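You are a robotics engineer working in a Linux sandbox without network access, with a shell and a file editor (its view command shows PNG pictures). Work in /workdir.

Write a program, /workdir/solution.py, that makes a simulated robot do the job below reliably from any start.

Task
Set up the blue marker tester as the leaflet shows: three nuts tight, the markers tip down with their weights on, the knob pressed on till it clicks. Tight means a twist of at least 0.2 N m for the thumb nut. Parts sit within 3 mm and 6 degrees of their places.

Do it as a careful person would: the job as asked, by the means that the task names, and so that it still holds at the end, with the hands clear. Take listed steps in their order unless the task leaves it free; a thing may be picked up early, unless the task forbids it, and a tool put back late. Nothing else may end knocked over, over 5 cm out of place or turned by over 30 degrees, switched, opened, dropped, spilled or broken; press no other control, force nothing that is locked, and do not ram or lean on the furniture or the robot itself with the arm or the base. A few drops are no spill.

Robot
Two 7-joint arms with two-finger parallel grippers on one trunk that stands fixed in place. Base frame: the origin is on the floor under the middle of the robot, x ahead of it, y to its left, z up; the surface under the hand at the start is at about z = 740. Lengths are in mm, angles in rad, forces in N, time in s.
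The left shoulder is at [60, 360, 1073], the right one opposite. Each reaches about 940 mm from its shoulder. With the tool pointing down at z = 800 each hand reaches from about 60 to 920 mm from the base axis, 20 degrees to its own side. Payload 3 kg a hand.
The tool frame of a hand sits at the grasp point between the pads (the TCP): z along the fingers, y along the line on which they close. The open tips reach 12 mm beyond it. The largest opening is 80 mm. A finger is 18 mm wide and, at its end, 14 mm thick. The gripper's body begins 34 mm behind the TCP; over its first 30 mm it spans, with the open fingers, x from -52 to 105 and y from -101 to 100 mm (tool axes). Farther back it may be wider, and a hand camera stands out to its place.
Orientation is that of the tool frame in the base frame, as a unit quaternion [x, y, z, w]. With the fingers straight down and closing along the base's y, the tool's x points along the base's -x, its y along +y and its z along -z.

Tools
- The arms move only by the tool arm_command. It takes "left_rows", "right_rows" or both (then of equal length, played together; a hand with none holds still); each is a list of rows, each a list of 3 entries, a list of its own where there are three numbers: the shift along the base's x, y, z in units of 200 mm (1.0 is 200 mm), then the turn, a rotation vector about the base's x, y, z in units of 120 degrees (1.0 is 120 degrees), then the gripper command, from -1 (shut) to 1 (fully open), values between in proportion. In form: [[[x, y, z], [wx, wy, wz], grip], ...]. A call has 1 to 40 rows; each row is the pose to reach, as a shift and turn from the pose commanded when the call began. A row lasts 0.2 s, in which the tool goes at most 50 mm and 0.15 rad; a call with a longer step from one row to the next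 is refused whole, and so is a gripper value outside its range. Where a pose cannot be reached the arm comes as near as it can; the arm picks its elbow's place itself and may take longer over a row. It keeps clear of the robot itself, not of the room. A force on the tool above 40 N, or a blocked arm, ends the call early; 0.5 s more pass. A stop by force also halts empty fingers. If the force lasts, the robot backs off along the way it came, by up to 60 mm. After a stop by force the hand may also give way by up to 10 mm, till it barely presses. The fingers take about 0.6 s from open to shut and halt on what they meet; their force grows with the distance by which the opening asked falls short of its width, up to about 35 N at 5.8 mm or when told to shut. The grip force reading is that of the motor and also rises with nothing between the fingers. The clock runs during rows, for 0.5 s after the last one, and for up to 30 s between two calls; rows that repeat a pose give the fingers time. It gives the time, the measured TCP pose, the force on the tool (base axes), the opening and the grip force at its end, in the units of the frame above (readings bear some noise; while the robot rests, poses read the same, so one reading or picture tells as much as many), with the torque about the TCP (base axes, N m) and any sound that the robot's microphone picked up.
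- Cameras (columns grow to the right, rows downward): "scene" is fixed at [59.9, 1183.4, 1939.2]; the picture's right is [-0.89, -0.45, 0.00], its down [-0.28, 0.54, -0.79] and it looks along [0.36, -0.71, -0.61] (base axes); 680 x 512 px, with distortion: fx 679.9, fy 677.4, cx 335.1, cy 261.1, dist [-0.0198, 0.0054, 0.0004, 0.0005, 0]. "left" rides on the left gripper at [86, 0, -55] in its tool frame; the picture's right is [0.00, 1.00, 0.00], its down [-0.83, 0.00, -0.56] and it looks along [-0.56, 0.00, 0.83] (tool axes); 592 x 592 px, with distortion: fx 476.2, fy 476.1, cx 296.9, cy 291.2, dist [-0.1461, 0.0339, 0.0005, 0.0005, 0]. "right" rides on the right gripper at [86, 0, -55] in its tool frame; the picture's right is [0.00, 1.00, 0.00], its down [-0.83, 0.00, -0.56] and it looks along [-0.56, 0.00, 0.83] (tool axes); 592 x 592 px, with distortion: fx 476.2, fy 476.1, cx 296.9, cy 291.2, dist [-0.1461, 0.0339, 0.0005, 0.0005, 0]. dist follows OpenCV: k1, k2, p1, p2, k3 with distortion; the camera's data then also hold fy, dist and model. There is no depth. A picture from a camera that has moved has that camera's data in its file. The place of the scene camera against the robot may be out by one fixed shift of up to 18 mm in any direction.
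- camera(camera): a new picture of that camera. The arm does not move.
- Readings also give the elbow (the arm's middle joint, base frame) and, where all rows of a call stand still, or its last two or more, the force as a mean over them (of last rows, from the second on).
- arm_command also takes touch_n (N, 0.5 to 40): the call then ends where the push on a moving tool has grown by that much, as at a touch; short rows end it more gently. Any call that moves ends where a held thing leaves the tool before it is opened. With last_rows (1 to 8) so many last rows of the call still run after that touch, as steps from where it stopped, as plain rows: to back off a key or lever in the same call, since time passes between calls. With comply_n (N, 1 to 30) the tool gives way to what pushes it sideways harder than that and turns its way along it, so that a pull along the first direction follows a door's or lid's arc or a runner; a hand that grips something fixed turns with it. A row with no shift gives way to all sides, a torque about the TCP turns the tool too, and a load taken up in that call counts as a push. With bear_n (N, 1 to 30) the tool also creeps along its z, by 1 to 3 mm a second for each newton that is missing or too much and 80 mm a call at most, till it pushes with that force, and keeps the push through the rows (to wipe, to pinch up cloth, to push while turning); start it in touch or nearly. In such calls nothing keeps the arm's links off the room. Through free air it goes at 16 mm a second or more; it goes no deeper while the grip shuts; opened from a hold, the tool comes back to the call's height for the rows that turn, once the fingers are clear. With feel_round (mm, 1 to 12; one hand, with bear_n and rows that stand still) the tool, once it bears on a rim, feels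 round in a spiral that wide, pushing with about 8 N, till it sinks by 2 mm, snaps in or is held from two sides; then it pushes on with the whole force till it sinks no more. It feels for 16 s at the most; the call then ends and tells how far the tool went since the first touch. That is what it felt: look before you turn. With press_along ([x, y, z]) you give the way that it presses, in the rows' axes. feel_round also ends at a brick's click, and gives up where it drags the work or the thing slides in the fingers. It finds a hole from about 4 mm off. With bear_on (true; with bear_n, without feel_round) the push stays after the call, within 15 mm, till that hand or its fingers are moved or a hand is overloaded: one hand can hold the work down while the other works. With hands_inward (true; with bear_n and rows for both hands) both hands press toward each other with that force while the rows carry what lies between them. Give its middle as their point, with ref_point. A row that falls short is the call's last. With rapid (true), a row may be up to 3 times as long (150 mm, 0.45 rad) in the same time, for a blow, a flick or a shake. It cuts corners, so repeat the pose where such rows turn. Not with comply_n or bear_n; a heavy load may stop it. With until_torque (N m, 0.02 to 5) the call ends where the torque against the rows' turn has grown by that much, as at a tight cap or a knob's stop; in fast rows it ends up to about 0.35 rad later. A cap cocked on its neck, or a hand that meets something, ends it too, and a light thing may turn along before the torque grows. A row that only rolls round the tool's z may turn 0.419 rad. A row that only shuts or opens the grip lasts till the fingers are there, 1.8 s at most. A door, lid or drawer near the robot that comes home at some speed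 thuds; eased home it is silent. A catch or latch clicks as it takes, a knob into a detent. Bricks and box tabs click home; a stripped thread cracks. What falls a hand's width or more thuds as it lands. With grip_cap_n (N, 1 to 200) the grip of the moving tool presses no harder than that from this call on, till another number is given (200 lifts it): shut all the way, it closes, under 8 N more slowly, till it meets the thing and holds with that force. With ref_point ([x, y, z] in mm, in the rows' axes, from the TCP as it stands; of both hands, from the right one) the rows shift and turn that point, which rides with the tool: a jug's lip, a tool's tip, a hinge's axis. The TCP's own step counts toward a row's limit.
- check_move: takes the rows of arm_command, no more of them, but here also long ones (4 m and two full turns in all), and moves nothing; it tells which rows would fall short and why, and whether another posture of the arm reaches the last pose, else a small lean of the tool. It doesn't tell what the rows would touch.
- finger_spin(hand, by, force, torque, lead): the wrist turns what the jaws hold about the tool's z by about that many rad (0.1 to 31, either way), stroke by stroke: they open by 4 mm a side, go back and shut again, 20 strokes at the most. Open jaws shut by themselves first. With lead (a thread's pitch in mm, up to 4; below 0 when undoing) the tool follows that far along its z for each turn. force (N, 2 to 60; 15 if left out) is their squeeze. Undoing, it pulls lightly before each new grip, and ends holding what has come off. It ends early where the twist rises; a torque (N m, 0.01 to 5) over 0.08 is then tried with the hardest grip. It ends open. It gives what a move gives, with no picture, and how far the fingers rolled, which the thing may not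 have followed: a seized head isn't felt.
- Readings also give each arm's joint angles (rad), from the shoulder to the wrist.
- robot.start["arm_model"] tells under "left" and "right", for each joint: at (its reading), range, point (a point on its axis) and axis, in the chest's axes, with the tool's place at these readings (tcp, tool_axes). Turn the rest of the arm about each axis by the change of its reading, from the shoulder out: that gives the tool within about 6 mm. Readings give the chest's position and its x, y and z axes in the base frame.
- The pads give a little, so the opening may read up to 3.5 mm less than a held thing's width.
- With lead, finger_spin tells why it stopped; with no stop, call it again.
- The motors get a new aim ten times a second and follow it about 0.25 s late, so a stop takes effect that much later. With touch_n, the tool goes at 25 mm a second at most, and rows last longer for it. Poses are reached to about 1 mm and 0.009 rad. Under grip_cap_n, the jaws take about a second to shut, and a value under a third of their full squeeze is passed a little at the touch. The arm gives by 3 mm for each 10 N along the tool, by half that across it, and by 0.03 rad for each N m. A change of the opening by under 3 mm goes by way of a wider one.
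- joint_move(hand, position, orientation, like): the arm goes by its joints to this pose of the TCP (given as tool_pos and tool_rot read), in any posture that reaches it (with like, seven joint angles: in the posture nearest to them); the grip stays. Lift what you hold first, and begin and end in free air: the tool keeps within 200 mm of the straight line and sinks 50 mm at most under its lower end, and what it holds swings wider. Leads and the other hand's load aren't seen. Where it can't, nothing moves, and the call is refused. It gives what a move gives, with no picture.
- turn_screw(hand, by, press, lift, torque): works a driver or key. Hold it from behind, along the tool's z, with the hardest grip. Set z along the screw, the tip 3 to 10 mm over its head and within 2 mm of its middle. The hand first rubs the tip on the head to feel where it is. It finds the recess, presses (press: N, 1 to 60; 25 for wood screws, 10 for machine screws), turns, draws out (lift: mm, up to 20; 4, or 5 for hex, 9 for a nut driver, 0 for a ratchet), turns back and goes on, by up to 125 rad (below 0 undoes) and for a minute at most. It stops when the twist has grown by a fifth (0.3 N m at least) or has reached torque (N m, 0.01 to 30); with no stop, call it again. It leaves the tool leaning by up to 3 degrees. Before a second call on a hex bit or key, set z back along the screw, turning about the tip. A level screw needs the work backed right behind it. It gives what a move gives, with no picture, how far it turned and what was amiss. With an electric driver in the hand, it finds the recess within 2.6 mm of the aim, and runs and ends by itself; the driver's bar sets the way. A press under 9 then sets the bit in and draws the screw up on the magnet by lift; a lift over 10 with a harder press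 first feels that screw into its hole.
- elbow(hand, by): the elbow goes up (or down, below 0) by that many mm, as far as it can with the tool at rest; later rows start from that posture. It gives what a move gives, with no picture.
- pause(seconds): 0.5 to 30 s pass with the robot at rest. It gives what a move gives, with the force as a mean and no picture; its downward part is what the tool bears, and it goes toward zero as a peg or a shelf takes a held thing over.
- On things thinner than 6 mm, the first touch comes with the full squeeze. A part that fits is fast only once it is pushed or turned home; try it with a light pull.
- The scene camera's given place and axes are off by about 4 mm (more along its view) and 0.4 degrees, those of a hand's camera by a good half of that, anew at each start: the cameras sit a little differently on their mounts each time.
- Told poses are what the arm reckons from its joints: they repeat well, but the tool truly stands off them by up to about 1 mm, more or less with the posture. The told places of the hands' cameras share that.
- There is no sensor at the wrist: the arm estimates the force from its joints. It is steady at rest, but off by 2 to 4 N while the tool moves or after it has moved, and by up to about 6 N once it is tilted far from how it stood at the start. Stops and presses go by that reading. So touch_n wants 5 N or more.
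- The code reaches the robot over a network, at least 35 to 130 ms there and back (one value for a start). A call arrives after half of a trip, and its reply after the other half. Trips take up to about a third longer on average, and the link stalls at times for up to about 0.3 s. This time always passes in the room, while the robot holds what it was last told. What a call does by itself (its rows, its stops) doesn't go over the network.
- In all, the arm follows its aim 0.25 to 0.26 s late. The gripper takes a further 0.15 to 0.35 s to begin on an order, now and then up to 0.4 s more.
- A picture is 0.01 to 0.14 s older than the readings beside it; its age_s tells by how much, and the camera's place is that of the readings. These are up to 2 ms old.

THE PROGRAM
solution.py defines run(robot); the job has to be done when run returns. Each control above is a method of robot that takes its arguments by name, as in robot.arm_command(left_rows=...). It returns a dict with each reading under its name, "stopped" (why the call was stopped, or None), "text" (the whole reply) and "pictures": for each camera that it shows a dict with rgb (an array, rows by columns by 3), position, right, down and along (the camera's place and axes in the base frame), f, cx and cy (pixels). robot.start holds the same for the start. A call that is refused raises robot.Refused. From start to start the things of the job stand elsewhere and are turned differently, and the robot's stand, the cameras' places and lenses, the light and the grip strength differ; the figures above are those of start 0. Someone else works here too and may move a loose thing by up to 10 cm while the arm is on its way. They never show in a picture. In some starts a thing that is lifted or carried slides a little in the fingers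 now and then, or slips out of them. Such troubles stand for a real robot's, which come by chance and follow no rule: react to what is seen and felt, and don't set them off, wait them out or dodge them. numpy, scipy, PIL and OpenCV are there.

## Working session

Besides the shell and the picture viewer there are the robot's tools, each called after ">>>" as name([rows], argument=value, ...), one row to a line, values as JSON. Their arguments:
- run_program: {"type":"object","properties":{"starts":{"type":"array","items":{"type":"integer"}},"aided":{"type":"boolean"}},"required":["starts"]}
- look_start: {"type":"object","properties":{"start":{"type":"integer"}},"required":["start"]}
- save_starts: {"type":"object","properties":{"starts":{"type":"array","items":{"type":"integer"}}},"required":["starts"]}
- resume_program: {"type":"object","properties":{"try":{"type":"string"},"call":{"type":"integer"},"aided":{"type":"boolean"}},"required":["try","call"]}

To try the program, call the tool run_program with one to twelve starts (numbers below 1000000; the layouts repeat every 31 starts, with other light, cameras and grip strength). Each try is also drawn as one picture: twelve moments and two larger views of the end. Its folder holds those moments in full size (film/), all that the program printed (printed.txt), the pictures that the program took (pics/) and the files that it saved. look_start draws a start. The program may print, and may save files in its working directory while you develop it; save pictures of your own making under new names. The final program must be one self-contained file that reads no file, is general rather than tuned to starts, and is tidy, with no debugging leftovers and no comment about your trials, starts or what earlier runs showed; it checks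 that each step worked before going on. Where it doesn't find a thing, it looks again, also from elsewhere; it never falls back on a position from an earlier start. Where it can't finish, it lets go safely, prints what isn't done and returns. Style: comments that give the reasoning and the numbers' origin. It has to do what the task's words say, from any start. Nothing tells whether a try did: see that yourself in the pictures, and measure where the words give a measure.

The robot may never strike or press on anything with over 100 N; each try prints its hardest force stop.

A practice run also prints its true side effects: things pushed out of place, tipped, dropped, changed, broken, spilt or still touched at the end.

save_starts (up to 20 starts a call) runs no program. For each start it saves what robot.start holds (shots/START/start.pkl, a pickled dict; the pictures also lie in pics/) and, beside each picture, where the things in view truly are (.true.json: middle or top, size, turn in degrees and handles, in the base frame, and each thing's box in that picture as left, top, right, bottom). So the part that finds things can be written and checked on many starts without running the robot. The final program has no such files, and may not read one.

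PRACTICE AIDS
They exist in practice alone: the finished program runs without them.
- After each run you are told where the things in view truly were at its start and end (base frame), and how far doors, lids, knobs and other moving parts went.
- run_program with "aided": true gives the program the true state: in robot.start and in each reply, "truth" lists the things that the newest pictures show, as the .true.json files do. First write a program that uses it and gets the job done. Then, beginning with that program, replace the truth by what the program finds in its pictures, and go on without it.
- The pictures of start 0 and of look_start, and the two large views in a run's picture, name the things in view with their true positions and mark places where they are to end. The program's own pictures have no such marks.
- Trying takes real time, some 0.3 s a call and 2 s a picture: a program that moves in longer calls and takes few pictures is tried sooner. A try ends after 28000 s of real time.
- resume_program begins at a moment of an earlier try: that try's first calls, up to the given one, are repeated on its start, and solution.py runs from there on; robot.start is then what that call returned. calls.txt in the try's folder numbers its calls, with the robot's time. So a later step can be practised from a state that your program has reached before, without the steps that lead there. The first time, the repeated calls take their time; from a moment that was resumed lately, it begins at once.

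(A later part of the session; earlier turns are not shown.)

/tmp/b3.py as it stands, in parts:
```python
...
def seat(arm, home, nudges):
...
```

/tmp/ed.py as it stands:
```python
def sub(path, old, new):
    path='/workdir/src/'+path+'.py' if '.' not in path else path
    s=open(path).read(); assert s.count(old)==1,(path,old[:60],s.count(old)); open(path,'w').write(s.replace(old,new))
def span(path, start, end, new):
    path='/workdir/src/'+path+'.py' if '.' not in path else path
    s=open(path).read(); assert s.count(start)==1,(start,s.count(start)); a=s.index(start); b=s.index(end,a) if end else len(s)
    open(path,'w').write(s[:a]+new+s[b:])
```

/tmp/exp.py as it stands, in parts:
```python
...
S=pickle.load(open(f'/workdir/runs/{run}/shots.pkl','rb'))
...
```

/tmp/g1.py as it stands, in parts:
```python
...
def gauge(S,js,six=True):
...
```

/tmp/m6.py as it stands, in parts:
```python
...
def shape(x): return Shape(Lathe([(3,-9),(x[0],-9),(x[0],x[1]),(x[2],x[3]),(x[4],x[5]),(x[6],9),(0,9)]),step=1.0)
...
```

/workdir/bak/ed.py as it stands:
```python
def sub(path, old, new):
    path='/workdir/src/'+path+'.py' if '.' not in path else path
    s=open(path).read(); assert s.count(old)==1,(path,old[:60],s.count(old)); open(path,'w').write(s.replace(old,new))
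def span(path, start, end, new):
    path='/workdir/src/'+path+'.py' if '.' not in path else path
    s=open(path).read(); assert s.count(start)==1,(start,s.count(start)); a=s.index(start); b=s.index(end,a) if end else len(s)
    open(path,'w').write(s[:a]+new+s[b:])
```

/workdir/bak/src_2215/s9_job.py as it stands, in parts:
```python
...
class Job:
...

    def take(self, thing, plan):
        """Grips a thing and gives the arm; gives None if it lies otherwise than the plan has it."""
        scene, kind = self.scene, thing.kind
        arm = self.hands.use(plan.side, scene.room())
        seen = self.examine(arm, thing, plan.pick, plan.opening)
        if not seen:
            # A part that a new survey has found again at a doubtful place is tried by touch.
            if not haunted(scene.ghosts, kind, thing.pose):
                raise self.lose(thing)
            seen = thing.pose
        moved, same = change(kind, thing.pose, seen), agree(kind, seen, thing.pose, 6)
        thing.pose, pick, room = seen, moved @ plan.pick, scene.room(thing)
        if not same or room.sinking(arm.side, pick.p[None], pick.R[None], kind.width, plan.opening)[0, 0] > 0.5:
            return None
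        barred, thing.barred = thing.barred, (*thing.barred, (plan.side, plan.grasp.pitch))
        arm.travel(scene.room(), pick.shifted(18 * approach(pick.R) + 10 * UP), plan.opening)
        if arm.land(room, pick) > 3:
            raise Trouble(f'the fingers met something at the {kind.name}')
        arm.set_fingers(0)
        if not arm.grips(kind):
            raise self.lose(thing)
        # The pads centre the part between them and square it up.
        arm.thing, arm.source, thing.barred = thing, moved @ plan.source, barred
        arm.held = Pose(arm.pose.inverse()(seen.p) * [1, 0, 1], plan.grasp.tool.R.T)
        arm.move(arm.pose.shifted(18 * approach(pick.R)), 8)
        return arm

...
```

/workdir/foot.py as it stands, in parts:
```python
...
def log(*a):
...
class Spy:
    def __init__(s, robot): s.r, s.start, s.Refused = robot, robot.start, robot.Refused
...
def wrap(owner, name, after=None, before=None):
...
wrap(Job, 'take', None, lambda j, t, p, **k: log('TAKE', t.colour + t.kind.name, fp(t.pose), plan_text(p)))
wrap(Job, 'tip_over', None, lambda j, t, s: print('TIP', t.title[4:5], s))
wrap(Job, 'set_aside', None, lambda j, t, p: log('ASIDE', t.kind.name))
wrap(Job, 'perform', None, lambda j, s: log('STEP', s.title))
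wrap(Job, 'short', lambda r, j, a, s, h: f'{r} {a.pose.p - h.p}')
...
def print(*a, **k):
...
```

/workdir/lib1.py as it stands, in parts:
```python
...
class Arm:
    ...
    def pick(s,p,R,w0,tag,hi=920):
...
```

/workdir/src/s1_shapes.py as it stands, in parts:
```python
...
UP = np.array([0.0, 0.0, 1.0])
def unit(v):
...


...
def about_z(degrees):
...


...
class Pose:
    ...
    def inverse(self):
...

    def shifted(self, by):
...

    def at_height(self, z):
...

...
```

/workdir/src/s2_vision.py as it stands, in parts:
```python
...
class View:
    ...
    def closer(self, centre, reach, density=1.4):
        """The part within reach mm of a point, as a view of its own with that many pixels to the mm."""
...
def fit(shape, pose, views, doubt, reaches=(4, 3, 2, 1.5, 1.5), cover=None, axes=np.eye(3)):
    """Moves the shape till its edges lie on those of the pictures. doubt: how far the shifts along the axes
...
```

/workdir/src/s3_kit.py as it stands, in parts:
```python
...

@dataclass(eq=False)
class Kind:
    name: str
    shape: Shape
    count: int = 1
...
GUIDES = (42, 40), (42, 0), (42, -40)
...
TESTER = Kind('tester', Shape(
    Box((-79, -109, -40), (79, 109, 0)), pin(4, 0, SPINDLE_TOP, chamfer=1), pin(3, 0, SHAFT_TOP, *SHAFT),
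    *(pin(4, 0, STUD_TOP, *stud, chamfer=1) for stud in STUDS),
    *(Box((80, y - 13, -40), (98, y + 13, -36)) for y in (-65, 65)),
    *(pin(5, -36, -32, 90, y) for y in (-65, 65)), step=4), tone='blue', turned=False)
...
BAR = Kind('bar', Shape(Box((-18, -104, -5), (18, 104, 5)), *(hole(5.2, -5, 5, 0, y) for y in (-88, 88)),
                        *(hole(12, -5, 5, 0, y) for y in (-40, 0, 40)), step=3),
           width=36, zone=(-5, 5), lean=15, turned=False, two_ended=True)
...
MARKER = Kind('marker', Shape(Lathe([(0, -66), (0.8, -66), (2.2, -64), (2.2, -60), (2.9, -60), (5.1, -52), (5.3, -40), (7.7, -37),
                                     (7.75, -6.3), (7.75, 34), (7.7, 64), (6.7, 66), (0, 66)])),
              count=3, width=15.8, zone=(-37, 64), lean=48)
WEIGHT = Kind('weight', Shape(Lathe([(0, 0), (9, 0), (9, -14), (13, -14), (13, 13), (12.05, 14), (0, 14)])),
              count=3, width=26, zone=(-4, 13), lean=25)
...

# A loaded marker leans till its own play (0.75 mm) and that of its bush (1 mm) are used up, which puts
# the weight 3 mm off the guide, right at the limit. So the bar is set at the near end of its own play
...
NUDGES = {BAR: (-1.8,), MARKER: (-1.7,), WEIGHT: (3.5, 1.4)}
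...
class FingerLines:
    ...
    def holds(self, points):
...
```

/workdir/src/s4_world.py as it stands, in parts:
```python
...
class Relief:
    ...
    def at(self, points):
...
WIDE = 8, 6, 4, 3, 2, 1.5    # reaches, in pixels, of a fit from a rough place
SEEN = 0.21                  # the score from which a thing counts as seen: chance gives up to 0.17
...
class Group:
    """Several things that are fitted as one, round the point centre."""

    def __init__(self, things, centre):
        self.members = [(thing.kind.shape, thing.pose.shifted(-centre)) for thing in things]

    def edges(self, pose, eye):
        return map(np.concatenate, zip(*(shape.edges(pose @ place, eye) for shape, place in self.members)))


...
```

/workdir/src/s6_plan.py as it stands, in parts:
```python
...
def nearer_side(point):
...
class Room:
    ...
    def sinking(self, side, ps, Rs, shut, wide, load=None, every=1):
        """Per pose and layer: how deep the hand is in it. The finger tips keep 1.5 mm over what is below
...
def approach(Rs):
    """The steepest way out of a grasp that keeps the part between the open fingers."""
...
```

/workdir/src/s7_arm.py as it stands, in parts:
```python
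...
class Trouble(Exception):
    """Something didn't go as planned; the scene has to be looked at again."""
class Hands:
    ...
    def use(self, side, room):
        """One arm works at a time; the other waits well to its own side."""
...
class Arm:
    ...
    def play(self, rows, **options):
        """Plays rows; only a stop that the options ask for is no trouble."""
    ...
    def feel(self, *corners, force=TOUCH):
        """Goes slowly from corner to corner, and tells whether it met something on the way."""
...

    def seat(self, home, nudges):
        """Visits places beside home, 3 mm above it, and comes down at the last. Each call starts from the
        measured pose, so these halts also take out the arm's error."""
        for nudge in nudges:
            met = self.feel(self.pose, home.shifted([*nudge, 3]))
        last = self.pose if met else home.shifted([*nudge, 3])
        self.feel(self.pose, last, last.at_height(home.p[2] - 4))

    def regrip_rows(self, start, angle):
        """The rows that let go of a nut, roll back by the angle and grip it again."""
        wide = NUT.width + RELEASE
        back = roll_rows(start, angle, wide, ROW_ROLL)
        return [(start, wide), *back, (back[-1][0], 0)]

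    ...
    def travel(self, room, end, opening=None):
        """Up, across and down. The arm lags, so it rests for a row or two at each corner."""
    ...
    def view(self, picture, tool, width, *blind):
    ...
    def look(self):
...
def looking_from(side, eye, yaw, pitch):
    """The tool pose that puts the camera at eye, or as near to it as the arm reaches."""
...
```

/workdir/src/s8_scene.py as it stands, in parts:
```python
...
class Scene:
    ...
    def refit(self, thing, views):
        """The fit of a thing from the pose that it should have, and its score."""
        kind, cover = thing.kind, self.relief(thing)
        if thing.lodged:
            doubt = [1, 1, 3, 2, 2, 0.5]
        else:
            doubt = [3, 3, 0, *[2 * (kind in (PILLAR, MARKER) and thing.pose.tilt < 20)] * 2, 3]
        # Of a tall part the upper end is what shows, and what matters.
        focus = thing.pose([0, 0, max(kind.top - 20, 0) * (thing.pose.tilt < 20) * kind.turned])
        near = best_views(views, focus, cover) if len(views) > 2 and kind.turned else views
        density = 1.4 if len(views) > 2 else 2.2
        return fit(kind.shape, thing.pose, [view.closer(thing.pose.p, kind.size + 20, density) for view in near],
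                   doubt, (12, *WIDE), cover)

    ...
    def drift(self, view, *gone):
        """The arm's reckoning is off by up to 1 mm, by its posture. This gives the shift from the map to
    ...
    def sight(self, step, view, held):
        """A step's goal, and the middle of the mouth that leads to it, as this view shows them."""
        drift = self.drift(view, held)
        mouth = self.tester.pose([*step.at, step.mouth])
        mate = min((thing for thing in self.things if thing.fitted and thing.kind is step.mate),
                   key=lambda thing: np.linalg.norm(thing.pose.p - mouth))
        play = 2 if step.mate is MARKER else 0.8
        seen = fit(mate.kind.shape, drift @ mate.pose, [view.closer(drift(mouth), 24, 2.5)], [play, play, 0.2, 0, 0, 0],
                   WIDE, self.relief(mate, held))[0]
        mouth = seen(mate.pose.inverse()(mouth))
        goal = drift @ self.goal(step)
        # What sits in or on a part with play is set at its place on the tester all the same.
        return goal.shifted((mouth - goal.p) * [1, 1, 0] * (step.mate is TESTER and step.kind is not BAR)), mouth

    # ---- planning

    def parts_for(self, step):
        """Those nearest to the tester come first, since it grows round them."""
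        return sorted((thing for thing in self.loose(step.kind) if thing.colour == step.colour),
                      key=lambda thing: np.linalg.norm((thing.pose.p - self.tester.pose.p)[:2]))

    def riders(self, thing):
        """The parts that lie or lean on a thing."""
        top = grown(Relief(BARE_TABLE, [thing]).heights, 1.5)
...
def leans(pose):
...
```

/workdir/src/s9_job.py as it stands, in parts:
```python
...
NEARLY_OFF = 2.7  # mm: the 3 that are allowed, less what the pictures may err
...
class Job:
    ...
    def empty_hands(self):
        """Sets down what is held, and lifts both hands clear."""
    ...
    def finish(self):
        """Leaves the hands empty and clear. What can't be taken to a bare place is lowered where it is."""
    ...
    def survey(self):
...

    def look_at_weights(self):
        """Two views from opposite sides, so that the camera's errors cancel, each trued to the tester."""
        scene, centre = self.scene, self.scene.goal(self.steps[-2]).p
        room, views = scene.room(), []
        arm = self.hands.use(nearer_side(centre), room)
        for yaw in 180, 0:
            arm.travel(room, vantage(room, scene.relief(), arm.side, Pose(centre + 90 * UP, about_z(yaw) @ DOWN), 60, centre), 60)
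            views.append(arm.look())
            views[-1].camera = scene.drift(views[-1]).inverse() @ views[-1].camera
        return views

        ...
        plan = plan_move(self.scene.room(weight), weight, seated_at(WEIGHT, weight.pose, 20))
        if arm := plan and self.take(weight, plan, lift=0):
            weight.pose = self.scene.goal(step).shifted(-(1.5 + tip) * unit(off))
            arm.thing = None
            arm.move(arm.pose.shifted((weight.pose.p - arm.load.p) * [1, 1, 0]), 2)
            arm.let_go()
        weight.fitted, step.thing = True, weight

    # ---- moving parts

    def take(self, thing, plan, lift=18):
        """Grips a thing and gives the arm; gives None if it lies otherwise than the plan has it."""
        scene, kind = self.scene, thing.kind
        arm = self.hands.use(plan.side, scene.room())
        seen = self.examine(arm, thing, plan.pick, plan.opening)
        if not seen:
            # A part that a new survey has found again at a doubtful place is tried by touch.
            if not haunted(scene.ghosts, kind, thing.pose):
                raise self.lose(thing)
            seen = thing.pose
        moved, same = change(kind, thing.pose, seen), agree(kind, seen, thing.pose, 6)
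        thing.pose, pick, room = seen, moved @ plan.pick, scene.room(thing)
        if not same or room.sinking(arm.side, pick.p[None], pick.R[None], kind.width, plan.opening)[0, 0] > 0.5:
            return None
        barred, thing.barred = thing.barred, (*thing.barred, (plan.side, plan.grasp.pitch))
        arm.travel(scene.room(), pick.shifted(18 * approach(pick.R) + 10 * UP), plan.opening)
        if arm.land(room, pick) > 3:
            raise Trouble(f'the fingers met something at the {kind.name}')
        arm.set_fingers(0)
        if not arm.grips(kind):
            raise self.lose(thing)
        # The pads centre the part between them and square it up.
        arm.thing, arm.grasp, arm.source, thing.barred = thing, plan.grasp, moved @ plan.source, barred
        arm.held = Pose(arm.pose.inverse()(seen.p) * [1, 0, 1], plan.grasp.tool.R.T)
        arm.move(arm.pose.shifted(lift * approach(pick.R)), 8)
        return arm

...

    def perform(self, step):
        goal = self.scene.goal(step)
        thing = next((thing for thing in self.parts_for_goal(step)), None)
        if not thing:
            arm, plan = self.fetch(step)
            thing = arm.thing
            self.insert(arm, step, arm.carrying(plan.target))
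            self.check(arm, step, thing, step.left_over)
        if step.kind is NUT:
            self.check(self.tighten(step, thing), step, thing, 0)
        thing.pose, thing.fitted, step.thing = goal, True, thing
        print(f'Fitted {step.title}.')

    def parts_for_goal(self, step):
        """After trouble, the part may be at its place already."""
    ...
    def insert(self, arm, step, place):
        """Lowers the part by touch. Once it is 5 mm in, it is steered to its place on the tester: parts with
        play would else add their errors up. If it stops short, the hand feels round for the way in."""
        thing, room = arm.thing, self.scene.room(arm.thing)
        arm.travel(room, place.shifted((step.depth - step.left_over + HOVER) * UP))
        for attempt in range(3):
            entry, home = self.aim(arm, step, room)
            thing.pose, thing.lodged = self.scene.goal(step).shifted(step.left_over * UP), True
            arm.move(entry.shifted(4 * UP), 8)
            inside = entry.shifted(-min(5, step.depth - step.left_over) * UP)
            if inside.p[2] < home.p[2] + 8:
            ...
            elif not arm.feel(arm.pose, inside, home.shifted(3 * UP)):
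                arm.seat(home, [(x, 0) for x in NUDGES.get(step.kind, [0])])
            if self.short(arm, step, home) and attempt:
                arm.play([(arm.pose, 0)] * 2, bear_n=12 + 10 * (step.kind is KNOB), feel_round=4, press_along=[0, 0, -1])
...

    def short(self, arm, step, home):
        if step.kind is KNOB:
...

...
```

```bash
cd /workdir; cat src/s1_shapes.py; cat dev.py
```

```text
import contextlib
import copy
import functools
import heapq
import itertools
import re
from dataclasses import dataclass

import cv2
import numpy as np
from scipy.spatial.transform import Rotation

UP = np.array([0.0, 0.0, 1.0])


def unit(v):
    v = np.asarray(v, float)
    return v / np.maximum(np.linalg.norm(v, axis=-1, keepdims=True), 1e-9)


def turn(vector):
    return Rotation.from_rotvec(vector).as_matrix()


def turn_vector(matrix):
    return Rotation.from_matrix(matrix).as_rotvec()


def about_z(degrees):
    return turn(UP * np.radians(degrees))


def swing_vector(start, end):
    """The shortest turn that takes the direction start to the direction end."""
    axis = np.cross(start, end)
    size = np.linalg.norm(axis)
    if size < 1e-9:
        return np.zeros(3) if np.dot(start, end) > 0 else np.array([np.pi, 0, 0])
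    return axis / size * np.arctan2(size, np.dot(start, end))


def swing(start, end):
    return turn(swing_vector(start, end))


def degrees_between(a, b):
    return np.degrees(np.arccos(np.clip(np.dot(a, b), -1, 1)))


class Pose:
    """A place p and axes R. Poses chain with @, and a pose called on points carries them along."""

    def __init__(self, p=(0, 0, 0), R=np.eye(3)):
        self.p, self.R = np.array(p, float), np.array(R, float)

    def __matmul__(self, other):
        return Pose(self(other.p), self.R @ other.R)

    def __call__(self, points):
        return np.asarray(points, float) @ self.R.T + self.p

    def inverse(self):
        return Pose(-self.p @ self.R, self.R.T)

    def shifted(self, by):
        return Pose(self.p + by, self.R)

    def at_height(self, z):
        return Pose([self.p[0], self.p[1], z], self.R)

    @property
    def axis(self):
        return self.R[:, 2]

    @property
    def tilt(self):
        return degrees_between(self.axis, UP)

    @property
    def yaw(self):
        return np.degrees(np.arctan2(self.R[1, 0], self.R[0, 0]))


# ---------------------------------------------------------------- shapes

class Lathe:
    """A turned body, given by its outline: (radius, height) from the bottom, outward, up and back in."""

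    def __init__(self, outline, at=(0, 0, 0), cut=False):
        self.outline, self.at, self.cut = np.array(outline, float), np.array(at, float), cut
        self.low, self.radius = self.outline[:, 1].min(), self.outline[:, 0].max()
        cells = np.round((self.outline - [0, self.low]) * 10).astype(np.int32) + [0, 4]
        self.section = np.zeros((cells[:, 1].max() + 5, cells[:, 0].max() + 5), np.uint8)
        cv2.fillPoly(self.section, [cells], 1)
        # A skin of 0.2 mm counts as air, so that a body doesn't hide the edges that lie on it.
        self.section = (cv2.dilate if cut else cv2.erode)(self.section, np.ones((5, 5), np.uint8)) > 0

    def holds(self, points):
        q = points - self.at
        row = np.clip((q[..., 2] - self.low) * 10 + 4.5, 0, self.section.shape[0] - 1).astype(int)
        col = np.minimum(np.hypot(q[..., 0], q[..., 1]) * 10 + 0.5, self.section.shape[1] - 1).astype(int)
        return self.section[row, col]

    def edges(self, eye, step):
        """Points and directions of the rims, and of the lines along which the eye grazes the sides."""
        eye = eye - self.at
        found = []
        for r, h in self.outline[self.outline[:, 0] > 0]:
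            a = np.linspace(0, 2 * np.pi, max(8, int(2 * np.pi * r / step)), endpoint=False)
            c, s, zero = np.cos(a), np.sin(a), 0 * a
            found.append(np.stack([r * c, r * s, zero + h, -s, c, zero], 1))
        for (r0, h0), (r1, h1) in zip(self.outline, self.outline[1:]):
            if h1 - h0 < 2.5 or self.cut:
                continue
            cosine = (r0 + (r1 - r0) / (h1 - h0) * (eye[2] - h0)) / max(np.hypot(*eye[:2]), 1e-6)
            for side in (1, -1) if abs(cosine) < 1 else ():
                a = np.arctan2(eye[1], eye[0]) + side * np.arccos(cosine)
                found.append(line([r0 * np.cos(a), r0 * np.sin(a), h0], [r1 * np.cos(a), r1 * np.sin(a), h1], step))
        return np.concatenate(found) + np.r_[self.at, 0, 0, 0]

    def skin(self, step):
        rings = []
        for start, end in zip(self.outline, self.outline[1:]):
            for r, h in np.linspace(start, end, int(np.linalg.norm(end - start) / step) + 2):
                a = np.linspace(0, 2 * np.pi, int(2 * np.pi * r / step) + 1, endpoint=False)
                rings.append(np.stack([r * np.cos(a), r * np.sin(a), 0 * a + h], 1))
        return np.unique(np.concatenate(rings), axis=0) + self.at


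class Box:
    cut = False

    def __init__(self, low, high):
        self.low, self.high = np.array(low, float), np.array(high, float)

    def holds(self, points):
        return np.all((points > self.low + 0.2) & (points < self.high - 0.2), axis=-1)

    def edges(self, eye, step):
        corners = np.array(list(itertools.product(*zip(self.low, self.high))))
        return np.concatenate([line(a, b, step) for a, b in itertools.combinations(corners, 2)
                               if np.count_nonzero(a != b) == 1])

    def skin(self, step):
        sides = [np.linspace(a, b, int((b - a) / step) + 2) for a, b in zip(self.low, self.high)]
        points = np.stack(np.meshgrid(*sides), -1).reshape(-1, 3)
        return points[np.any((points == self.low) | (points == self.high), axis=1)]


def line(start, end, step):
    start, end = np.array(start, float), np.array(end, float)
    count = max(1, round(np.linalg.norm(end - start) / step))
    points = start + np.outer((np.arange(count) + 0.5) / count, end - start)
    return np.c_[points, np.tile(unit(end - start), (count, 1))]


class Shape:
    """Bodies that make up one thing. step is the spacing of the points along its edges."""
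    SIGHT = np.array([0.7, 1.5, 3, 5, 8, 12, 17, 23, 30, 40, 55])

    def __init__(self, *bodies, step=2.0):
        self.bodies, self.step = bodies, step

    def holds(self, points):
        inside = np.zeros(points.shape[:-1], bool)
        for body in self.bodies:
            inside = inside & ~body.holds(points) if body.cut else inside | body.holds(points)
        return inside

    def hides(self, points, eye):
        return self.holds(points[:, None] + unit(eye - points)[:, None] * self.SIGHT[:, None]).any(1)

    def edges(self, pose, eye, coarse=1):
        """The edges that the eye sees, as points and directions in the base frame."""
        eye = pose.inverse()(eye)
        found = np.concatenate([body.edges(eye, self.step * coarse) for body in self.bodies])
        found = found[~self.hides(found[:, :3], eye)]
        return pose(found[:, :3]), found[:, 3:] @ pose.R.T

    @functools.cache
    def skin(self, step):
        return np.concatenate([body.skin(step) for body in self.bodies if not body.cut])

    def aspects(self):
        """A turned shape's edges as seen from 0, 10, ... 180 degrees off its axis, padded to one length,
        and which entries count."""
        eyes = [350 * np.array([np.sin(a), 0, np.cos(a)]) for a in np.radians(np.arange(0, 181, 10))]
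        seen = [np.hstack(self.edges(Pose(), eye, coarse=1.7)) for eye in eyes]
        length = max(map(len, seen))
        return (np.array([np.resize(edges, (length, 6)) for edges in seen]),
                np.array([np.arange(length) < len(edges) for edges in seen]))
import glob,pickle,time,sys
from dv import *
for _f in sorted(glob.glob('/workdir/src/s*.py')): exec(compile(open(_f).read(),_f,'exec'))
np.set_printoptions(precision=2,suppress=True,linewidth=200)
def told(p): 
    U,_,V=np.linalg.svd(np.array([p['right'],p['down'],p['along']]).T); return Pose(p['position'],U@V)
def toolpose(d): return Pose(d['state'][d['hand']+'_tool_pos'],Rot.from_quat(d['state'][d['hand']+'_tool_rot']).as_matrix())
def overlay(view,items,centre=None,half=100,zoom=3,gamma=0.75,size=None,label=None,cover=None):
    im=view.rgb
    if centre is None: c=np.array([296,296]); half=296
    else: c=np.clip(view.project(centre),-200,800).round().astype(int)
    if size: zoom=size/(2*half)
    M=np.array([[zoom,0,(half-c[0]+.5)*zoom-.5],[0,zoom,(half-c[1]+.5)*zoom-.5]],float); n=int(round(2*half*zoom))
    o=cv2.warpAffine(im,M,(n,n),flags=cv2.INTER_CUBIC); o=(255*(o/max(np.percentile(o,99.5),60)).clip(0,1)**gamma).astype(np.uint8).copy()
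    for k,(shape,pose) in enumerate(items):
        _,uv,_=view.outline(shape,pose,cover)
        for q in uv@M[:,:2].T+M[:,2]: cv2.circle(o,(int(q[0]*16),int(q[1]*16)),14,[(255,0,255),(255,255,0),(0,255,255)][k%3],-1,cv2.LINE_AA,4)
    if label: cv2.putText(o,label,(3,14),0,0.45,(255,255,255))
    return o
def tpose(t):
    return Pose(t['centre'],about_z(t['yaw']))
MOUNTS={k:Pose(*v) for k,v in pickle.load(open('/workdir/mounts0.pkl','rb')).items()}
def views_of(n,D,mounts=None):
    casts={h:colour_cast([d['pic'] for d in D[:12] if d['hand']==h]) for h in ('left','right') if any(d['hand']==h for d in D[:12])}
    out=[]
    for d in D:
        tool=toolpose(d); h=d['hand']
        out.append(View(d['pic'],tool@(mounts[h] if mounts else MOUNTS[n,h]),casts[h],[tool(p) for p in finger_hulls(d['state'][h+'_grip_width'])]))
    return out
def load_run(name):
    S=pickle.load(open(f'/workdir/runs/{name}/shots.pkl','rb'))
    for d in S['shots']:
        d['pic']['rgb']=cv2.imdecode(d['pic']['rgb'],1); d['tool']=Pose(*d['tool'])
    S['ground']=cv2.imdecode(S['ground'],-1).astype(np.float32)+TABLE
    return S
def shot_view(S,i,*blind):
    d=S['shots'][i]; p,R,cast=S['cams'][d['hand']]
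    return View(d['pic'],d['tool']@Pose(p,R),cast,[*map(d['tool'],finger_hulls(d['width'])),*blind])
def shot_things(d): return [Thing(globals()[k.upper()],Pose(p,R),c,l,f) for k,p,R,c,l,f in d['things']]
def by_call(S,c): return min(range(len(S['shots'])),key=lambda i:abs(S['shots'][i]['call']-c))
```

```bash
cd /workdir; cp -r src bak/src_0330; grep -n "lodged" src/*.py; sed -n 250,466p src/s6_plan.py
```

```text
src/s4_world.py:25:    lodged: bool = False  # on or in another part, not on the table
src/s8_scene.py:97:        if thing.lodged:
src/s8_scene.py:110:        if thing.lodged or thing.kind.size > 30:
src/s9_job.py:196:        thing.lodged, thing.barred = False, ()
src/s9_job.py:301:            thing.pose, thing.lodged = self.scene.goal(step).shifted(step.left_over * UP), True
def ends_of(thing):
    """The poses that a thing can be taken to have: one that is alike at both ends has two."""
    poses = [thing.pose] + [thing.pose @ Pose(R=DOWN)] * thing.kind.two_ended
    return [pose for pose in poses if not thing.kind.two_ended or pose.tilt < 115]


@dataclass
class Plan:
    price: float
    picking: float  # the pick's share of the price
    side: str
    grasp: Grasp
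    pick: Pose
    opening: float
    place: Pose

    @property
    def source(self):
        return self.pick @ self.grasp.tool.inverse()

    @property
    def target(self):
        return self.place @ self.grasp.tool.inverse()


def plan_move(room, thing, rests, sides=SIDES):
    """The best way to take a thing and set it down, or None. rests gives, for a grasp, groups of tool poses
    in which it may be set down, each with a price and the height from which it has to come."""
    kind, best, options = thing.kind, None, []
    for grasp, side, part in itertools.product(grasps(kind), sides, ends_of(thing)):
        ps, Rs = round_about(kind, part, grasp.tool)
        if Rs[:, 2, 2].min() > -0.55 or (side, grasp.pitch) in thing.barred:
            continue
        picks = ps, Rs, posture_prices(side, ps, Rs, 60)
        for extra, ps, Rs, rise in rests(grasp) if np.isfinite(picks[2].min()) else ():
            places = ps, Rs, posture_prices(side, ps, Rs, rise)
            options.append((grasp.price + extra + picks[2].min() + places[2].min(), extra, side, grasp, picks, places))
    for least, extra, side, grasp, picks, places in sorted(options, key=lambda option: option[0]):
        bound = best.price - 0.2 if best else 99
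        if least >= bound:
            break
        bound -= grasp.price + extra
        picking, pick, opening = room.cheapest(side, *picks, kind.width, kind.width + np.array([14, 7]), bound - places[2].min())
        if pick:
            placing, place, _ = room.cheapest(side, *places, kind.width, [kind.width + RELEASE], bound - picking)
            if place:
                best = Plan(grasp.price + extra + picking + placing, picking, side, grasp, pick, opening, place)
    return best


def seated_at(kind, goal, rise):
    """For plan_move: the part is to be fitted at the goal."""
    return lambda grasp: [((grasp.pitch / 30) ** 2, *round_about(kind, goal, grasp.tool), rise)] * (abs(grasp.pitch) <= kind.lean)


def at_rest(kind, pose):
    """How a part that is let go in this pose comes to rest on the table."""
    axis = unit(pose.axis * ([1, 1, 0] if 45 < pose.tilt < 135 else UP))
    height = TABLE + (underside(kind, axis) if kind.turned else -kind.bottom)
    return Pose(pose.p, swing(pose.axis, axis) @ pose.R).at_height(height)


def can_be_raised(room, kind, spot, headings, sides):
    """Whether a part that lies at the spot with these headings can be taken to stand it up. For that the
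    hand leans halfway toward the part's top, with the camera on its upper side."""
    grasp = next(grasp for grasp in grasps(kind) if grasp.pitch == -47 and grasp.tool.p[0])
    ps, Rs = yaws_about(Pose([*spot, TABLE + kind.width / 2]), headings, Pose(R=turn([0, np.pi / 2, 0])) @ grasp.tool)
    return np.any([(posture_prices(side, ps, Rs, 60) < 6) & (room.sinking(
        side, ps, Rs, kind.width, kind.width + 14, every=3)[:, 2] <= 0) for side in sides], axis=0)


def on_table(room, thing, spots, goal):
    """For plan_move: the part is to stand at one of the spots. One that lies or is upside down may need
    stages for that, and a marker can only lie. Let go within 15 degrees of a rest, a short part rocks into it."""
    kind = thing.kind
    now = min(pose.tilt for pose in ends_of(thing))
    stages = [(90, 0)] if kind is MARKER else [(0, 0), (90, 20), (180, 40)][:1 + (now > 45) + (now > 135)]
    places = []
    for (attitude, extra), (price, spot, yaws) in itertools.product(stages, spots):
        stays = attitude > 0 and abs(attitude - now) < 45
        price += extra + 10 * thing.moves * stays
        if attitude == 90:
            ready = can_be_raised(room, kind, spot, yaws, SIDES if kind in SMALL_KINDS else [nearer_side(goal)])
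            places += [(90, price, spot, yaws[ready]), (90, price + 12 + 12 * stays, spot, yaws[~ready])]
        else:
            places.append((attitude, price, spot, yaws))

    def rests(grasp):
        sign = 1 if grasp.pitch > 0 else -1
        for attitude, price, spot, yaws in places:
            off = abs(grasp.pitch) - attitude
            for slant, drop in itertools.product((0, 8, 15)[:3 if abs(off) > 30 and kind in SMALL_KINDS else 1], (0, 3)):
                if len(yaws) and abs(off) - slant < 56 and (drop == 0 or abs(grasp.pitch) > 30):
                    R = turn([0, -sign * np.radians(attitude + np.sign(off) * slant), 0])
                    height = TABLE + drop + (underside(kind, R[:, 2]) if kind.turned else -kind.bottom)
                    yield (price + (off / 30) ** 2 + slant / 4 + drop,
                           *yaws_about(Pose([*spot, height]), yaws + 180 * (sign > 0), Pose(R=R) @ grasp.tool), 40)
    return rests


def free_spots(relief, kind, near, goal):
    """Bare places for a part, with a price and the yaws at which it fits there: the best one that both hands
    reach, and the best one for the hand that is nearer to the goal. What the hand must pass over is kept away."""
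    clear, tall = relief.clearance(TABLE + 1), relief.clearance(TABLE + 39)
    cells = CELLS[::4, ::4].reshape(-1, 2)
    distances = np.array([np.linalg.norm(cells - shoulder(side)[:2], axis=-1) for side in SIDES])
    nearer = list(SIDES).index(nearer_side(goal))
    long = kind in (BAR, MARKER)
    found = []
    for price, distance in (0, distances.max(0)), (1, distances[nearer]):
        able = cells[(distance < 740) & (distances.min(0) > 400) & (cells[:, 0] > 430)]
        choices = []
        for yaw in (0, 45, 90, 135) if long else (0,):
            along = about_z(yaw)[:2, int(kind is BAR)] * long
            spine = able[:, None] + np.linspace(-1, 1, 15)[:, None] * along * (kind.size - kind.width / 2)
            gap = clear[cell_of(spine)].min(1) - (kind.width / 2 if long else kind.size)
            worth = np.minimum(gap, 38) + 0.2 * np.minimum(tall[cell_of(able)], 130) - 0.02 * np.linalg.norm(able - near[:2], axis=1)
            i = np.argmax(worth - 99 * (gap < 6))
            choices.append((price + (64 - worth[i]) / 10 + 99 * (gap[i] < 6), able[i], np.arange(yaw, 360, 180 if long else 15)))
        found += sorted(choices, key=lambda choice: choice[0])[:2]
    return found


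def plan_strokes(room, nut):
    """The hand that turns a nut best, its first pose, and the degrees that it can then turn clockwise."""
    best = 0, None, None, 0
    for side, pitch in itertools.product(SIDES, (0, 3, -3, 6, -6, 10, -10, 15, -15)):
        R = turn([0, np.radians(pitch), 0]) @ DOWN
        ps, Rs = round_about(NUT, nut, Pose([0, 0, 7.8 + abs(pitch) / 8], R))
        roll = lean_and_roll(side, ps, Rs)[2]
        free = (np.abs(roll) < np.radians(116)) & (stretch(side, ps + 15 * UP, Rs) < SPAN)
        if free.any():
            free[free] = room.sinking(side, ps[free], Rs[free], NUT.width, NUT.width + RELEASE)[:, 2] <= 0
        for is_free, run in itertools.groupby(np.argsort(-roll), key=lambda i: free[i]):
            run = list(run)
            angle = 7.5 * (len(run) - 1)
            # Only a hand that stands straight on the nut may roll fast.
            worth = angle / (1 + 0.3 * abs(pitch)) * is_free
            if worth > best[0]:
                best = worth, side, Pose(ps[run[0]], Rs[run[0]]), angle
    return best[1:]


# ---------------------------------------------------------------- raking

class Rake:
    """A marker in the hand reaches 110 mm beyond the fingers, into gaps and over the rack. It hooks a part
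    by its hole or pushes it from behind. held: the marker's pose in the tool frame."""
    WAYS = np.array([about_z(angle)[:2, 0] for angle in range(0, 360, 15)])
    BACKLASH = 2.5  # mm that the marker goes before it meets the part

    def __init__(self, relief, side, held, thing):
        self.side, self.room, self.start = side, Room(relief), thing.pose.p[:2]
        kind, floor = thing.kind, thing.skin(4)[:, 2].min()
        hooks = kind in (RING, NUT, BUSH) and not 25 < thing.pose.tilt < 155
        # The marker's nose is 5.3 mm in radius. A pushed part veers off, so it is looked at after 30 mm.
        self.behind = 0 if hooks else kind.width / 2 + 5.3 + self.BACKLASH
        self.lengths = (14, 40, 80) if hooks else (12, 20, 30)
        self.height = floor + (7 if hooks and kind is NUT else 3.5)
        self.gaps = relief.clearance(floor + 2) - kind.width / 2
        near = np.min([np.linalg.norm(CELLS - shoulder(side)[:2], axis=-1) for side in SIDES], axis=0)
        open_ground = (self.gaps > 17) & (relief.clearance(TABLE + 39) > 60) & (near < 780)
        self.distances = cv2.distanceTransform((~open_ground).astype(np.uint8), cv2.DIST_L2, 5) * CELL
        self.arrived = open_ground[cell_of(self.start)]
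        slants = np.repeat([0, 12], 24)
        tools = [Pose(R=about_z(15 * i) @ turn([0, np.radians(slant), 0])) @ Pose(-MARKER.bottom * UP) @ held.inverse()
                 for i, slant in enumerate(slants)]
        self.ps, self.Rs = np.array([tool.p for tool in tools]), np.array([tool.R for tool in tools])
        self.extras, self.load = slants * (0.25 if hooks else 0.7), held(MARKER.shape.skin(4))
        self.prices = functools.cache(self.prices_at)

    def prices_at(self, x, y):
        """What speaks against each way of holding the marker with its tip here."""
        ps = self.ps + [x, y, self.height]
        prices = self.extras + posture_prices(self.side, ps, self.Rs, 40)
        able = np.isfinite(prices)
        if able.any():
            sinking = self.room.sinking(self.side, ps[able], self.Rs[able], MARKER.width, MARKER.width, self.load, every=3)
            prices[able] += Room.PRICES[(sinking <= 0).sum(1)]
        return prices

    def tips(self, start, end):
        way = unit(np.subtract(end, start))
        return start - way * self.behind, end - way * (self.behind - self.BACKLASH)

    def plan(self):
        """Searches for the cheapest strokes that take the part to open ground. Gives the tool poses at the
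        ends of the first one and the part's place after it, or None."""
        steps = np.arange(2, self.lengths[-1] + 1, 2)
        queue, done = [(0, 0, (tuple(self.start),), None)], set()
        while queue and len(done) < 1500:
            _, spent, places, first = heapq.heappop(queue)
            here = np.array(places[-1])
            if tuple(here // 4) in done:
                continue
            if len(places) > 1:
                tips = self.tips(places[-2], here)
                prices = np.max([self.prices(*np.round(tip / 2) * 2) for tip in np.linspace(*tips, 3)], axis=0)
                i = np.argmin(prices)
                if np.isinf(prices[i]):
                    continue
                spent += prices[i] / 5
                first = first or (*(Pose(self.ps[i] + [*tip, self.height], self.Rs[i]) for tip in tips), here)
                if not self.distances[cell_of(here)]:
                    return first
            done.add(tuple(here // 4))
            paths = here + self.WAYS[:, None] * steps[:, None]
            gaps = self.gaps[cell_of(paths)]
            # A part may graze a wall, and one that lies against or on something must move away from it.
            free = np.minimum.accumulate(gaps >= np.minimum(self.gaps[cell_of(here)] - 1 + 0.4 * steps, -1.5), axis=1)
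            rubbing = np.cumsum(np.clip(4 - gaps, 0, 6), axis=1) / 40
            for way, length in itertools.product(range(len(self.WAYS)), self.lengths):
                if free[way, (k := length // 2 - 1)]:
                    price = spent + 3 + length / 50 + rubbing[way, k]
                    guess = 6 * self.distances[cell_of(paths[way, k])] / self.lengths[-1]
                    heapq.heappush(queue, (price + guess, price, (*places, tuple(paths[way, k])), first))
        return None
```

```bash
cd /workdir; cat > /tmp/e1.py <<'EOF'
import sys; sys.path.insert(0,'/tmp')
from ed import *
span('s3_kit', "# A loaded marker leans till its own play", "\n\n@dataclass(eq=False)\nclass Step", '''# Bar, bush, marker and weight each have some play, so a loaded marker leans. While its bush stays right
# over its tip, the weight is at most SWAY mm from there. Otherwise the bush slides to the end of its play.
# The weight then stands LEAN mm off the guide, and more by LEVER for each mm that the tip is off the other way.
SWAY, LEAN, LEVER = 1.5, 2.45, 0.74
''')
sub('s4_world', '''    def __init__(self, things, centre):
        self.members = [(thing.kind.shape, thing.pose.shifted(-centre)) for thing in things]

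    def edges(self, pose, eye):
        return map(np.concatenate, zip(*(shape.edges(pose @ place, eye) for shape, place in self.members)))
''', '''    def __init__(self, things, centre=np.zeros(3)):
        self.members = [(thing.kind.shape, thing.pose.shifted(-centre)) for thing in things]

    def edges(self, pose, eye):
        return map(np.concatenate, zip(*(shape.edges(pose @ place, eye) for shape, place in self.members)))

    def hides(self, points, eye):
        """Slower than a relief, but it leaves the view free under an overhang."""
        rays = points[:, None] + unit(eye - points)[:, None] * np.arange(1, 150, 2.5)[:, None]
        return np.any([shape.holds(place.inverse()(rays)).any(1) for shape, place in self.members], axis=0)
''')
span('s7_arm', "    def seat(self, home, nudges):", "    def regrip_rows", '''    def seat(self, home, *paths):
        """Follows paths of level shifts, 3 mm above home, and comes down at their end. Each call starts from
        the measured pose, so the halts between the paths take out the arm's error."""
        for path in paths:
            met = self.feel(self.pose, *(home.shifted([*shift, 3]) for shift in path))
        last = self.pose if met else home.shifted([*path[-1], 3])
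        self.feel(self.pose, last, last.at_height(home.p[2] - 4))

''')
sub('s8_scene', '''            doubt = [1, 1, 3, 2, 2, 0.5]
''', '''            doubt = [3, 3, 0.2, 2, 2, 0] if kind is WEIGHT else [1, 1, 3, 2, 2, 0.5]
''')
sub('s8_scene', " * (step.mate is TESTER and step.kind is not BAR)), mouth", " * (step.mate is TESTER)), mouth")
sub('s8_scene', '''    # ---- planning
''', '''    def gauge(self, views):
        """Finds where bar, markers and weights stand within their play. Gives those that aren't seen."""
        doubts = {BAR: [0.6, 0.6, 0.2, 0, 0, 0.3], MARKER: [2, 2, 0.2, 2, 2, 0], WEIGHT: [3, 3, 0.3, 2, 2, 0]}
        fitted, unseen = [thing for thing in self.things if thing.fitted and thing is not self.tester], []
        for kind, doubt in doubts.items():
            for thing in (thing for thing in fitted if thing.kind is kind):
                near = [view.closer(thing.pose.p, kind.size + 20, 2.2) for view in views]
                pose, score = fit(kind.shape, thing.pose, near, doubt, (12, *WIDE), Group(set(fitted) - {thing}))
                if score > SEEN:
                    thing.pose = pose
                else:
                    unseen.append(thing)
        return unseen

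    # ---- planning
''')
span('s9_job', "    def look_at_weights(self):", "    # ---- moving parts", '''    def gauge(self):
        """Looks at the markers from three sides, from so low that their tips show under the bar. Each view
        is trued to the tester."""
        scene, centre = self.scene, self.scene.tester.pose([*GUIDES[1], 70])
        room, views = scene.room(), []
        arm = self.hands.use(nearer_side(centre), room)
        for yaw, back in (180, 150), (35, 170), (-35, 170):
            pose = looking_from(arm.side, centre + about_z(yaw) @ [-back, 0, 165], yaw, -10)
            if room.sinking(arm.side, pose.p[None], pose.R[None], 80, 80)[0, 2] <= 0:
                arm.travel(room, pose, 80)
                views.append(arm.look())
                views[-1].camera = scene.drift(views[-1]).inverse() @ views[-1].camera
        unseen = scene.gauge(views)
        for step in self.steps[-3:]:
            if step.thing in unseen:
                step.thing.fitted, step.thing = False, None
                raise Trouble(f'{step.title} is not on its marker')

    def inspect(self):
        """The plays of bar, bush and marker add up at the weights, and if these sit right, so does all
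        that is under them. One that is nearly 3 mm off is set anew. Tells whether all are within that."""
        for tries_left in range(6, -1, -1):
            self.gauge()
            offs = {step: np.linalg.norm(step.thing.pose.p - self.scene.goal(step).p) for step in self.steps[-3:]}
            astray = [step for step, off in offs.items() if off > NEARLY_OFF]
            if not astray or not tries_left:
                return max(offs.values()) < 3
            for step in astray:
                step.thing.fitted, step.thing = False, None
                self.perform(step, anew=True)

''')
sub('s9_job', '''    def perform(self, step):
        goal = self.scene.goal(step)
        thing = next((thing for thing in self.parts_for_goal(step)), None)
        if not thing:
''', '''    def perform(self, step, anew=False):
        if step is self.steps[-3] and not anew:
            self.gauge()
        thing = None if anew else next(self.parts_for_goal(step), None)
        if not thing:
''')
sub('s9_job', '''        thing.pose, thing.fitted, step.thing = goal, True, thing
''', '''        if step.kind is not WEIGHT:
            thing.pose = self.scene.goal(step)
        thing.fitted, step.thing = True, thing
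''')
sub('s9_job', '''                arm.seat(home, [(x, 0) for x in NUDGES.get(step.kind, [0])])
''', '''                arm.seat(home, *self.stirring(step) if step.kind is WEIGHT else [[(0, 0)]])
''')
sub('s9_job', '''    def short(self, arm, step, home):''', '''    def stirring(self, step):
        """The paths by which a weight sets its marker straight: it levers the tip under the guide if need be,
        and then circles over the tip, which shoves the bush there."""
        goal = self.scene.goal(step).p
        bar = next(other.thing for other in self.steps if other.kind is BAR)
        marker = next(other.thing for other in self.steps if other.kind is MARKER and other.at == step.at)
        guide = (bar.pose([0, step.at[1], 0]) - goal)[:2]
        tip = (marker.pose(MARKER.bottom * UP) - goal)[:2]
        way, lever = unit(tip - guide), []
        if np.linalg.norm(tip - guide) > 0.7:
            tip, lever = guide + 0.2 * way, [[guide + (LEAN - 0.2 * LEVER) * way]]
        circle = [tip + SWAY * about_z(angle)[:2, :2] @ way for angle in range(0, 420, 20)]
        return [[tip], *lever, [tip], [*circle, tip / 2]]

    def short(self, arm, step, home):''')
sub('s9_job', "    def take(self, thing, plan, lift=18):", "    def take(self, thing, plan):")
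sub('s9_job', "arm.pose.shifted(lift * approach(pick.R))", "arm.pose.shifted(18 * approach(pick.R))")
sub('/workdir/foot.py', "wrap(Job, 'tip_over', None, lambda j, t, s: print('TIP', t.title[4:5], s))", '''def gauged(r, j):
    T = j.scene.tester.pose; f = lambda p, g: '%+.1f %+.1f' % tuple((p - T([*g, 0]))[:2]); S = j.steps
    print('G c', f(S[6].thing.pose.p, GUIDES[1]), *[f'| t {f(m.thing.pose([0, 0, -66]), m.at)}' + (f' w {f(w.thing.pose.p, w.at)} ={np.linalg.norm(w.thing.pose.p - j.scene.goal(w).p):.1f}' if w.thing else '') for m, w in zip(S[-6:-3], S[-3:])])
wrap(Job, 'gauge', gauged)
wrap(Scene, 'gauge', lambda r, s, v: f'{len(v)} views, unseen {[t.kind.name for t in r]}')
wrap(Job, 'stirring', lambda r, j, s: [np.round(p[-1], 2).tolist() for p in r])''')
sub('/workdir/foot.py', "lambda j, s: log('STEP', s.title))", "lambda j, s, **k: log('STEP', s.title))")
EOF
python /tmp/e1.py; cat > /tmp/b4.py <<'EOF'
def body(job):
    job.gauge()
    for rnd in range(5):
        for step in job.steps[-3:]:
            try:
                step.thing.fitted, step.thing = False, None
                job.perform(step, anew=True)
            except Trouble as t:
                print(t); job.empty_hands(); job.survey(); job.perform(step)
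        job.gauge()
    job.finish()
EOF
export OMP_NUM_THREADS=1; python /tmp/exp.py 028_start3 349 /tmp/b4.py
```

```text
2344 solution.py
shot call 350 step 18 held None
```

>>> resume_program(try="028_start3", call=533, aided=true)

```text
start 3: the program ran to its end; ended at 1395 s after 85 calls; force stops 0; side effects: tester weight is still touched; picture: runs/031_start3/film.png
truly, at the start (base frame, mm): thrust ring middle [848.0, 254.0, 745.0], turned -127.0 degrees; test disc middle [689.0, -320.0, 750.0], turned -29.0 degrees; pillar middle [725.0, 163.0, 785.0], turned -89.0 degrees; pillar middle [726.0, 117.0, 785.0], turned -89.0 degrees; bridge bar middle [567.0, -105.0, 745.0], turned -88.0 degrees; guide bush middle [754.0, 257.0, 755.0], turned 50.0 degrees; test marker middle [776.0, 117.0, 820.0], turned -89.0 degrees; load weight middle [644.0, 290.0, 754.0], turned -103.0 degrees; guide bush middle [513.0, -123.0, 753.0], turned 98.0 degrees; test marker middle [777.0, 71.0, 820.0], turned -89.0 degrees; load weight middle [429.0, 24.0, 754.0], turned 102.0 degrees; guide bush middle [634.0, 220.0, 753.0], turned -5.0 degrees; test marker middle [773.0, 164.0, 820.0], turned -89.0 degrees; load weight middle [584.0, 175.0, 764.0], turned 61.0 degrees; thumb nut middle [437.0, 98.0, 747.0], turned 2.0 degrees; thumb nut middle [591.0, -19.0, 752.0], turned 137.0 degrees
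truly, at the end (base frame, mm): test disc middle [700.0, -90.0, 800.0], turned 3.0 degrees; pillar middle [742.0, -177.0, 815.0], turned 173.0 degrees; pillar middle [742.0, -2.0, 815.0], turned -22.0 degrees; bridge bar middle [742.0, -90.0, 855.0], turned -90.0 degrees; guide bush middle [742.0, -50.0, 859.0], turned 78.0 degrees; test marker middle [742.0, -51.0, 862.0], turned -19.0 degrees; load weight middle [745.0, -131.0, 928.0], turned 146.0 degrees; guide bush middle [742.0, -90.0, 859.0], turned -121.0 degrees; test marker middle [743.0, -90.0, 862.0], turned -74.0 degrees; load weight middle [747.0, -90.0, 927.0], turned 73.0 degrees; guide bush middle [742.0, -130.0, 859.0], turned -42.0 degrees; test marker middle [743.0, -130.0, 862.0], turned -37.0 degrees; load weight middle [742.0, -50.0, 961.0], turned 112.0 degrees; thumb nut middle [742.0, -2.0, 867.0], turned -39.0 degrees; thumb nut middle [700.0, -90.0, 817.0], turned 146.0 degrees; thumb nut middle [742.0, -178.0, 867.0], turned -62.0 degrees
t1210 c6 G c -0.2 -0.5 | t -1.9 +0.5 w +2.0 -3.5 =4.0 | t -1.9 -0.8 w +3.2 +0.1 =3.2 | t -1.1 -0.4 w +2.7 -1.1 =2.9
t1276 c30 the left weight doesn't go home
t1328 c61 G c -0.3 -0.5 | t -3.1 +3.1 | t -2.0 -0.7 w +3.8 +0.2 =3.8 | t -1.1 -0.1 w +2.9 -0.9 =3.1
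Traceback (most recent call last):
  File "solution.py", line 2362, in body
    job.perform(step, anew=True)
    ~~~~~~~~~~~^^^^^^^^^^^^^^^^^
  File "solution.py", line 2295, in g
    t = time.process_time(); r = f(*a, **k)
                                 ~^^^^^^^^^
  File "solution.py", line 2137, in perform
    self.insert(arm, step, arm.carrying(plan.target))
    ~~~~~~~~~~~^^^^^^^^^^^^^^^^^^^^^^^^^^^^^^^^^^^^^^
  File "solution.py", line 2185, in insert
    raise Trouble(f"{step.title} doesn't go home")
<run_path>.Trouble: the left weight doesn't go home

During handling of the above exception, another exception occurred:

Traceback (most recent call last):
  File "solution.py", line 2339, in run
    _run(Spy(robot))
    ~~~~^^^^^^^^^^^^
  File "solution.py", line 2355, in _run
    body(job)
    ~~~~^^^^^
  File "solution.py", line 2364, in body
    print(t); job.empty_hands(); job.survey(); job.perform(step)
                                               ~~~~~~~~~~~^^^^^^
  File "solution.py", line 2295, in g
    t = time.process_time(); r = f(*a, **k)
                                 ~^^^^^^^^^
  File "solution.py", line 2137, in perform
    self.insert(arm, step, arm.carrying(plan.target))
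    ~~~~~~~~~~~^^^^^^^^^^^^^^^^^^^^^^^^^^^^^^^^^^^^^^
  File "solution.py", line 2185, in insert
    raise Trouble(f"{step.title} doesn't go home")
<run_path>.Trouble: the left weight doesn't go home
```

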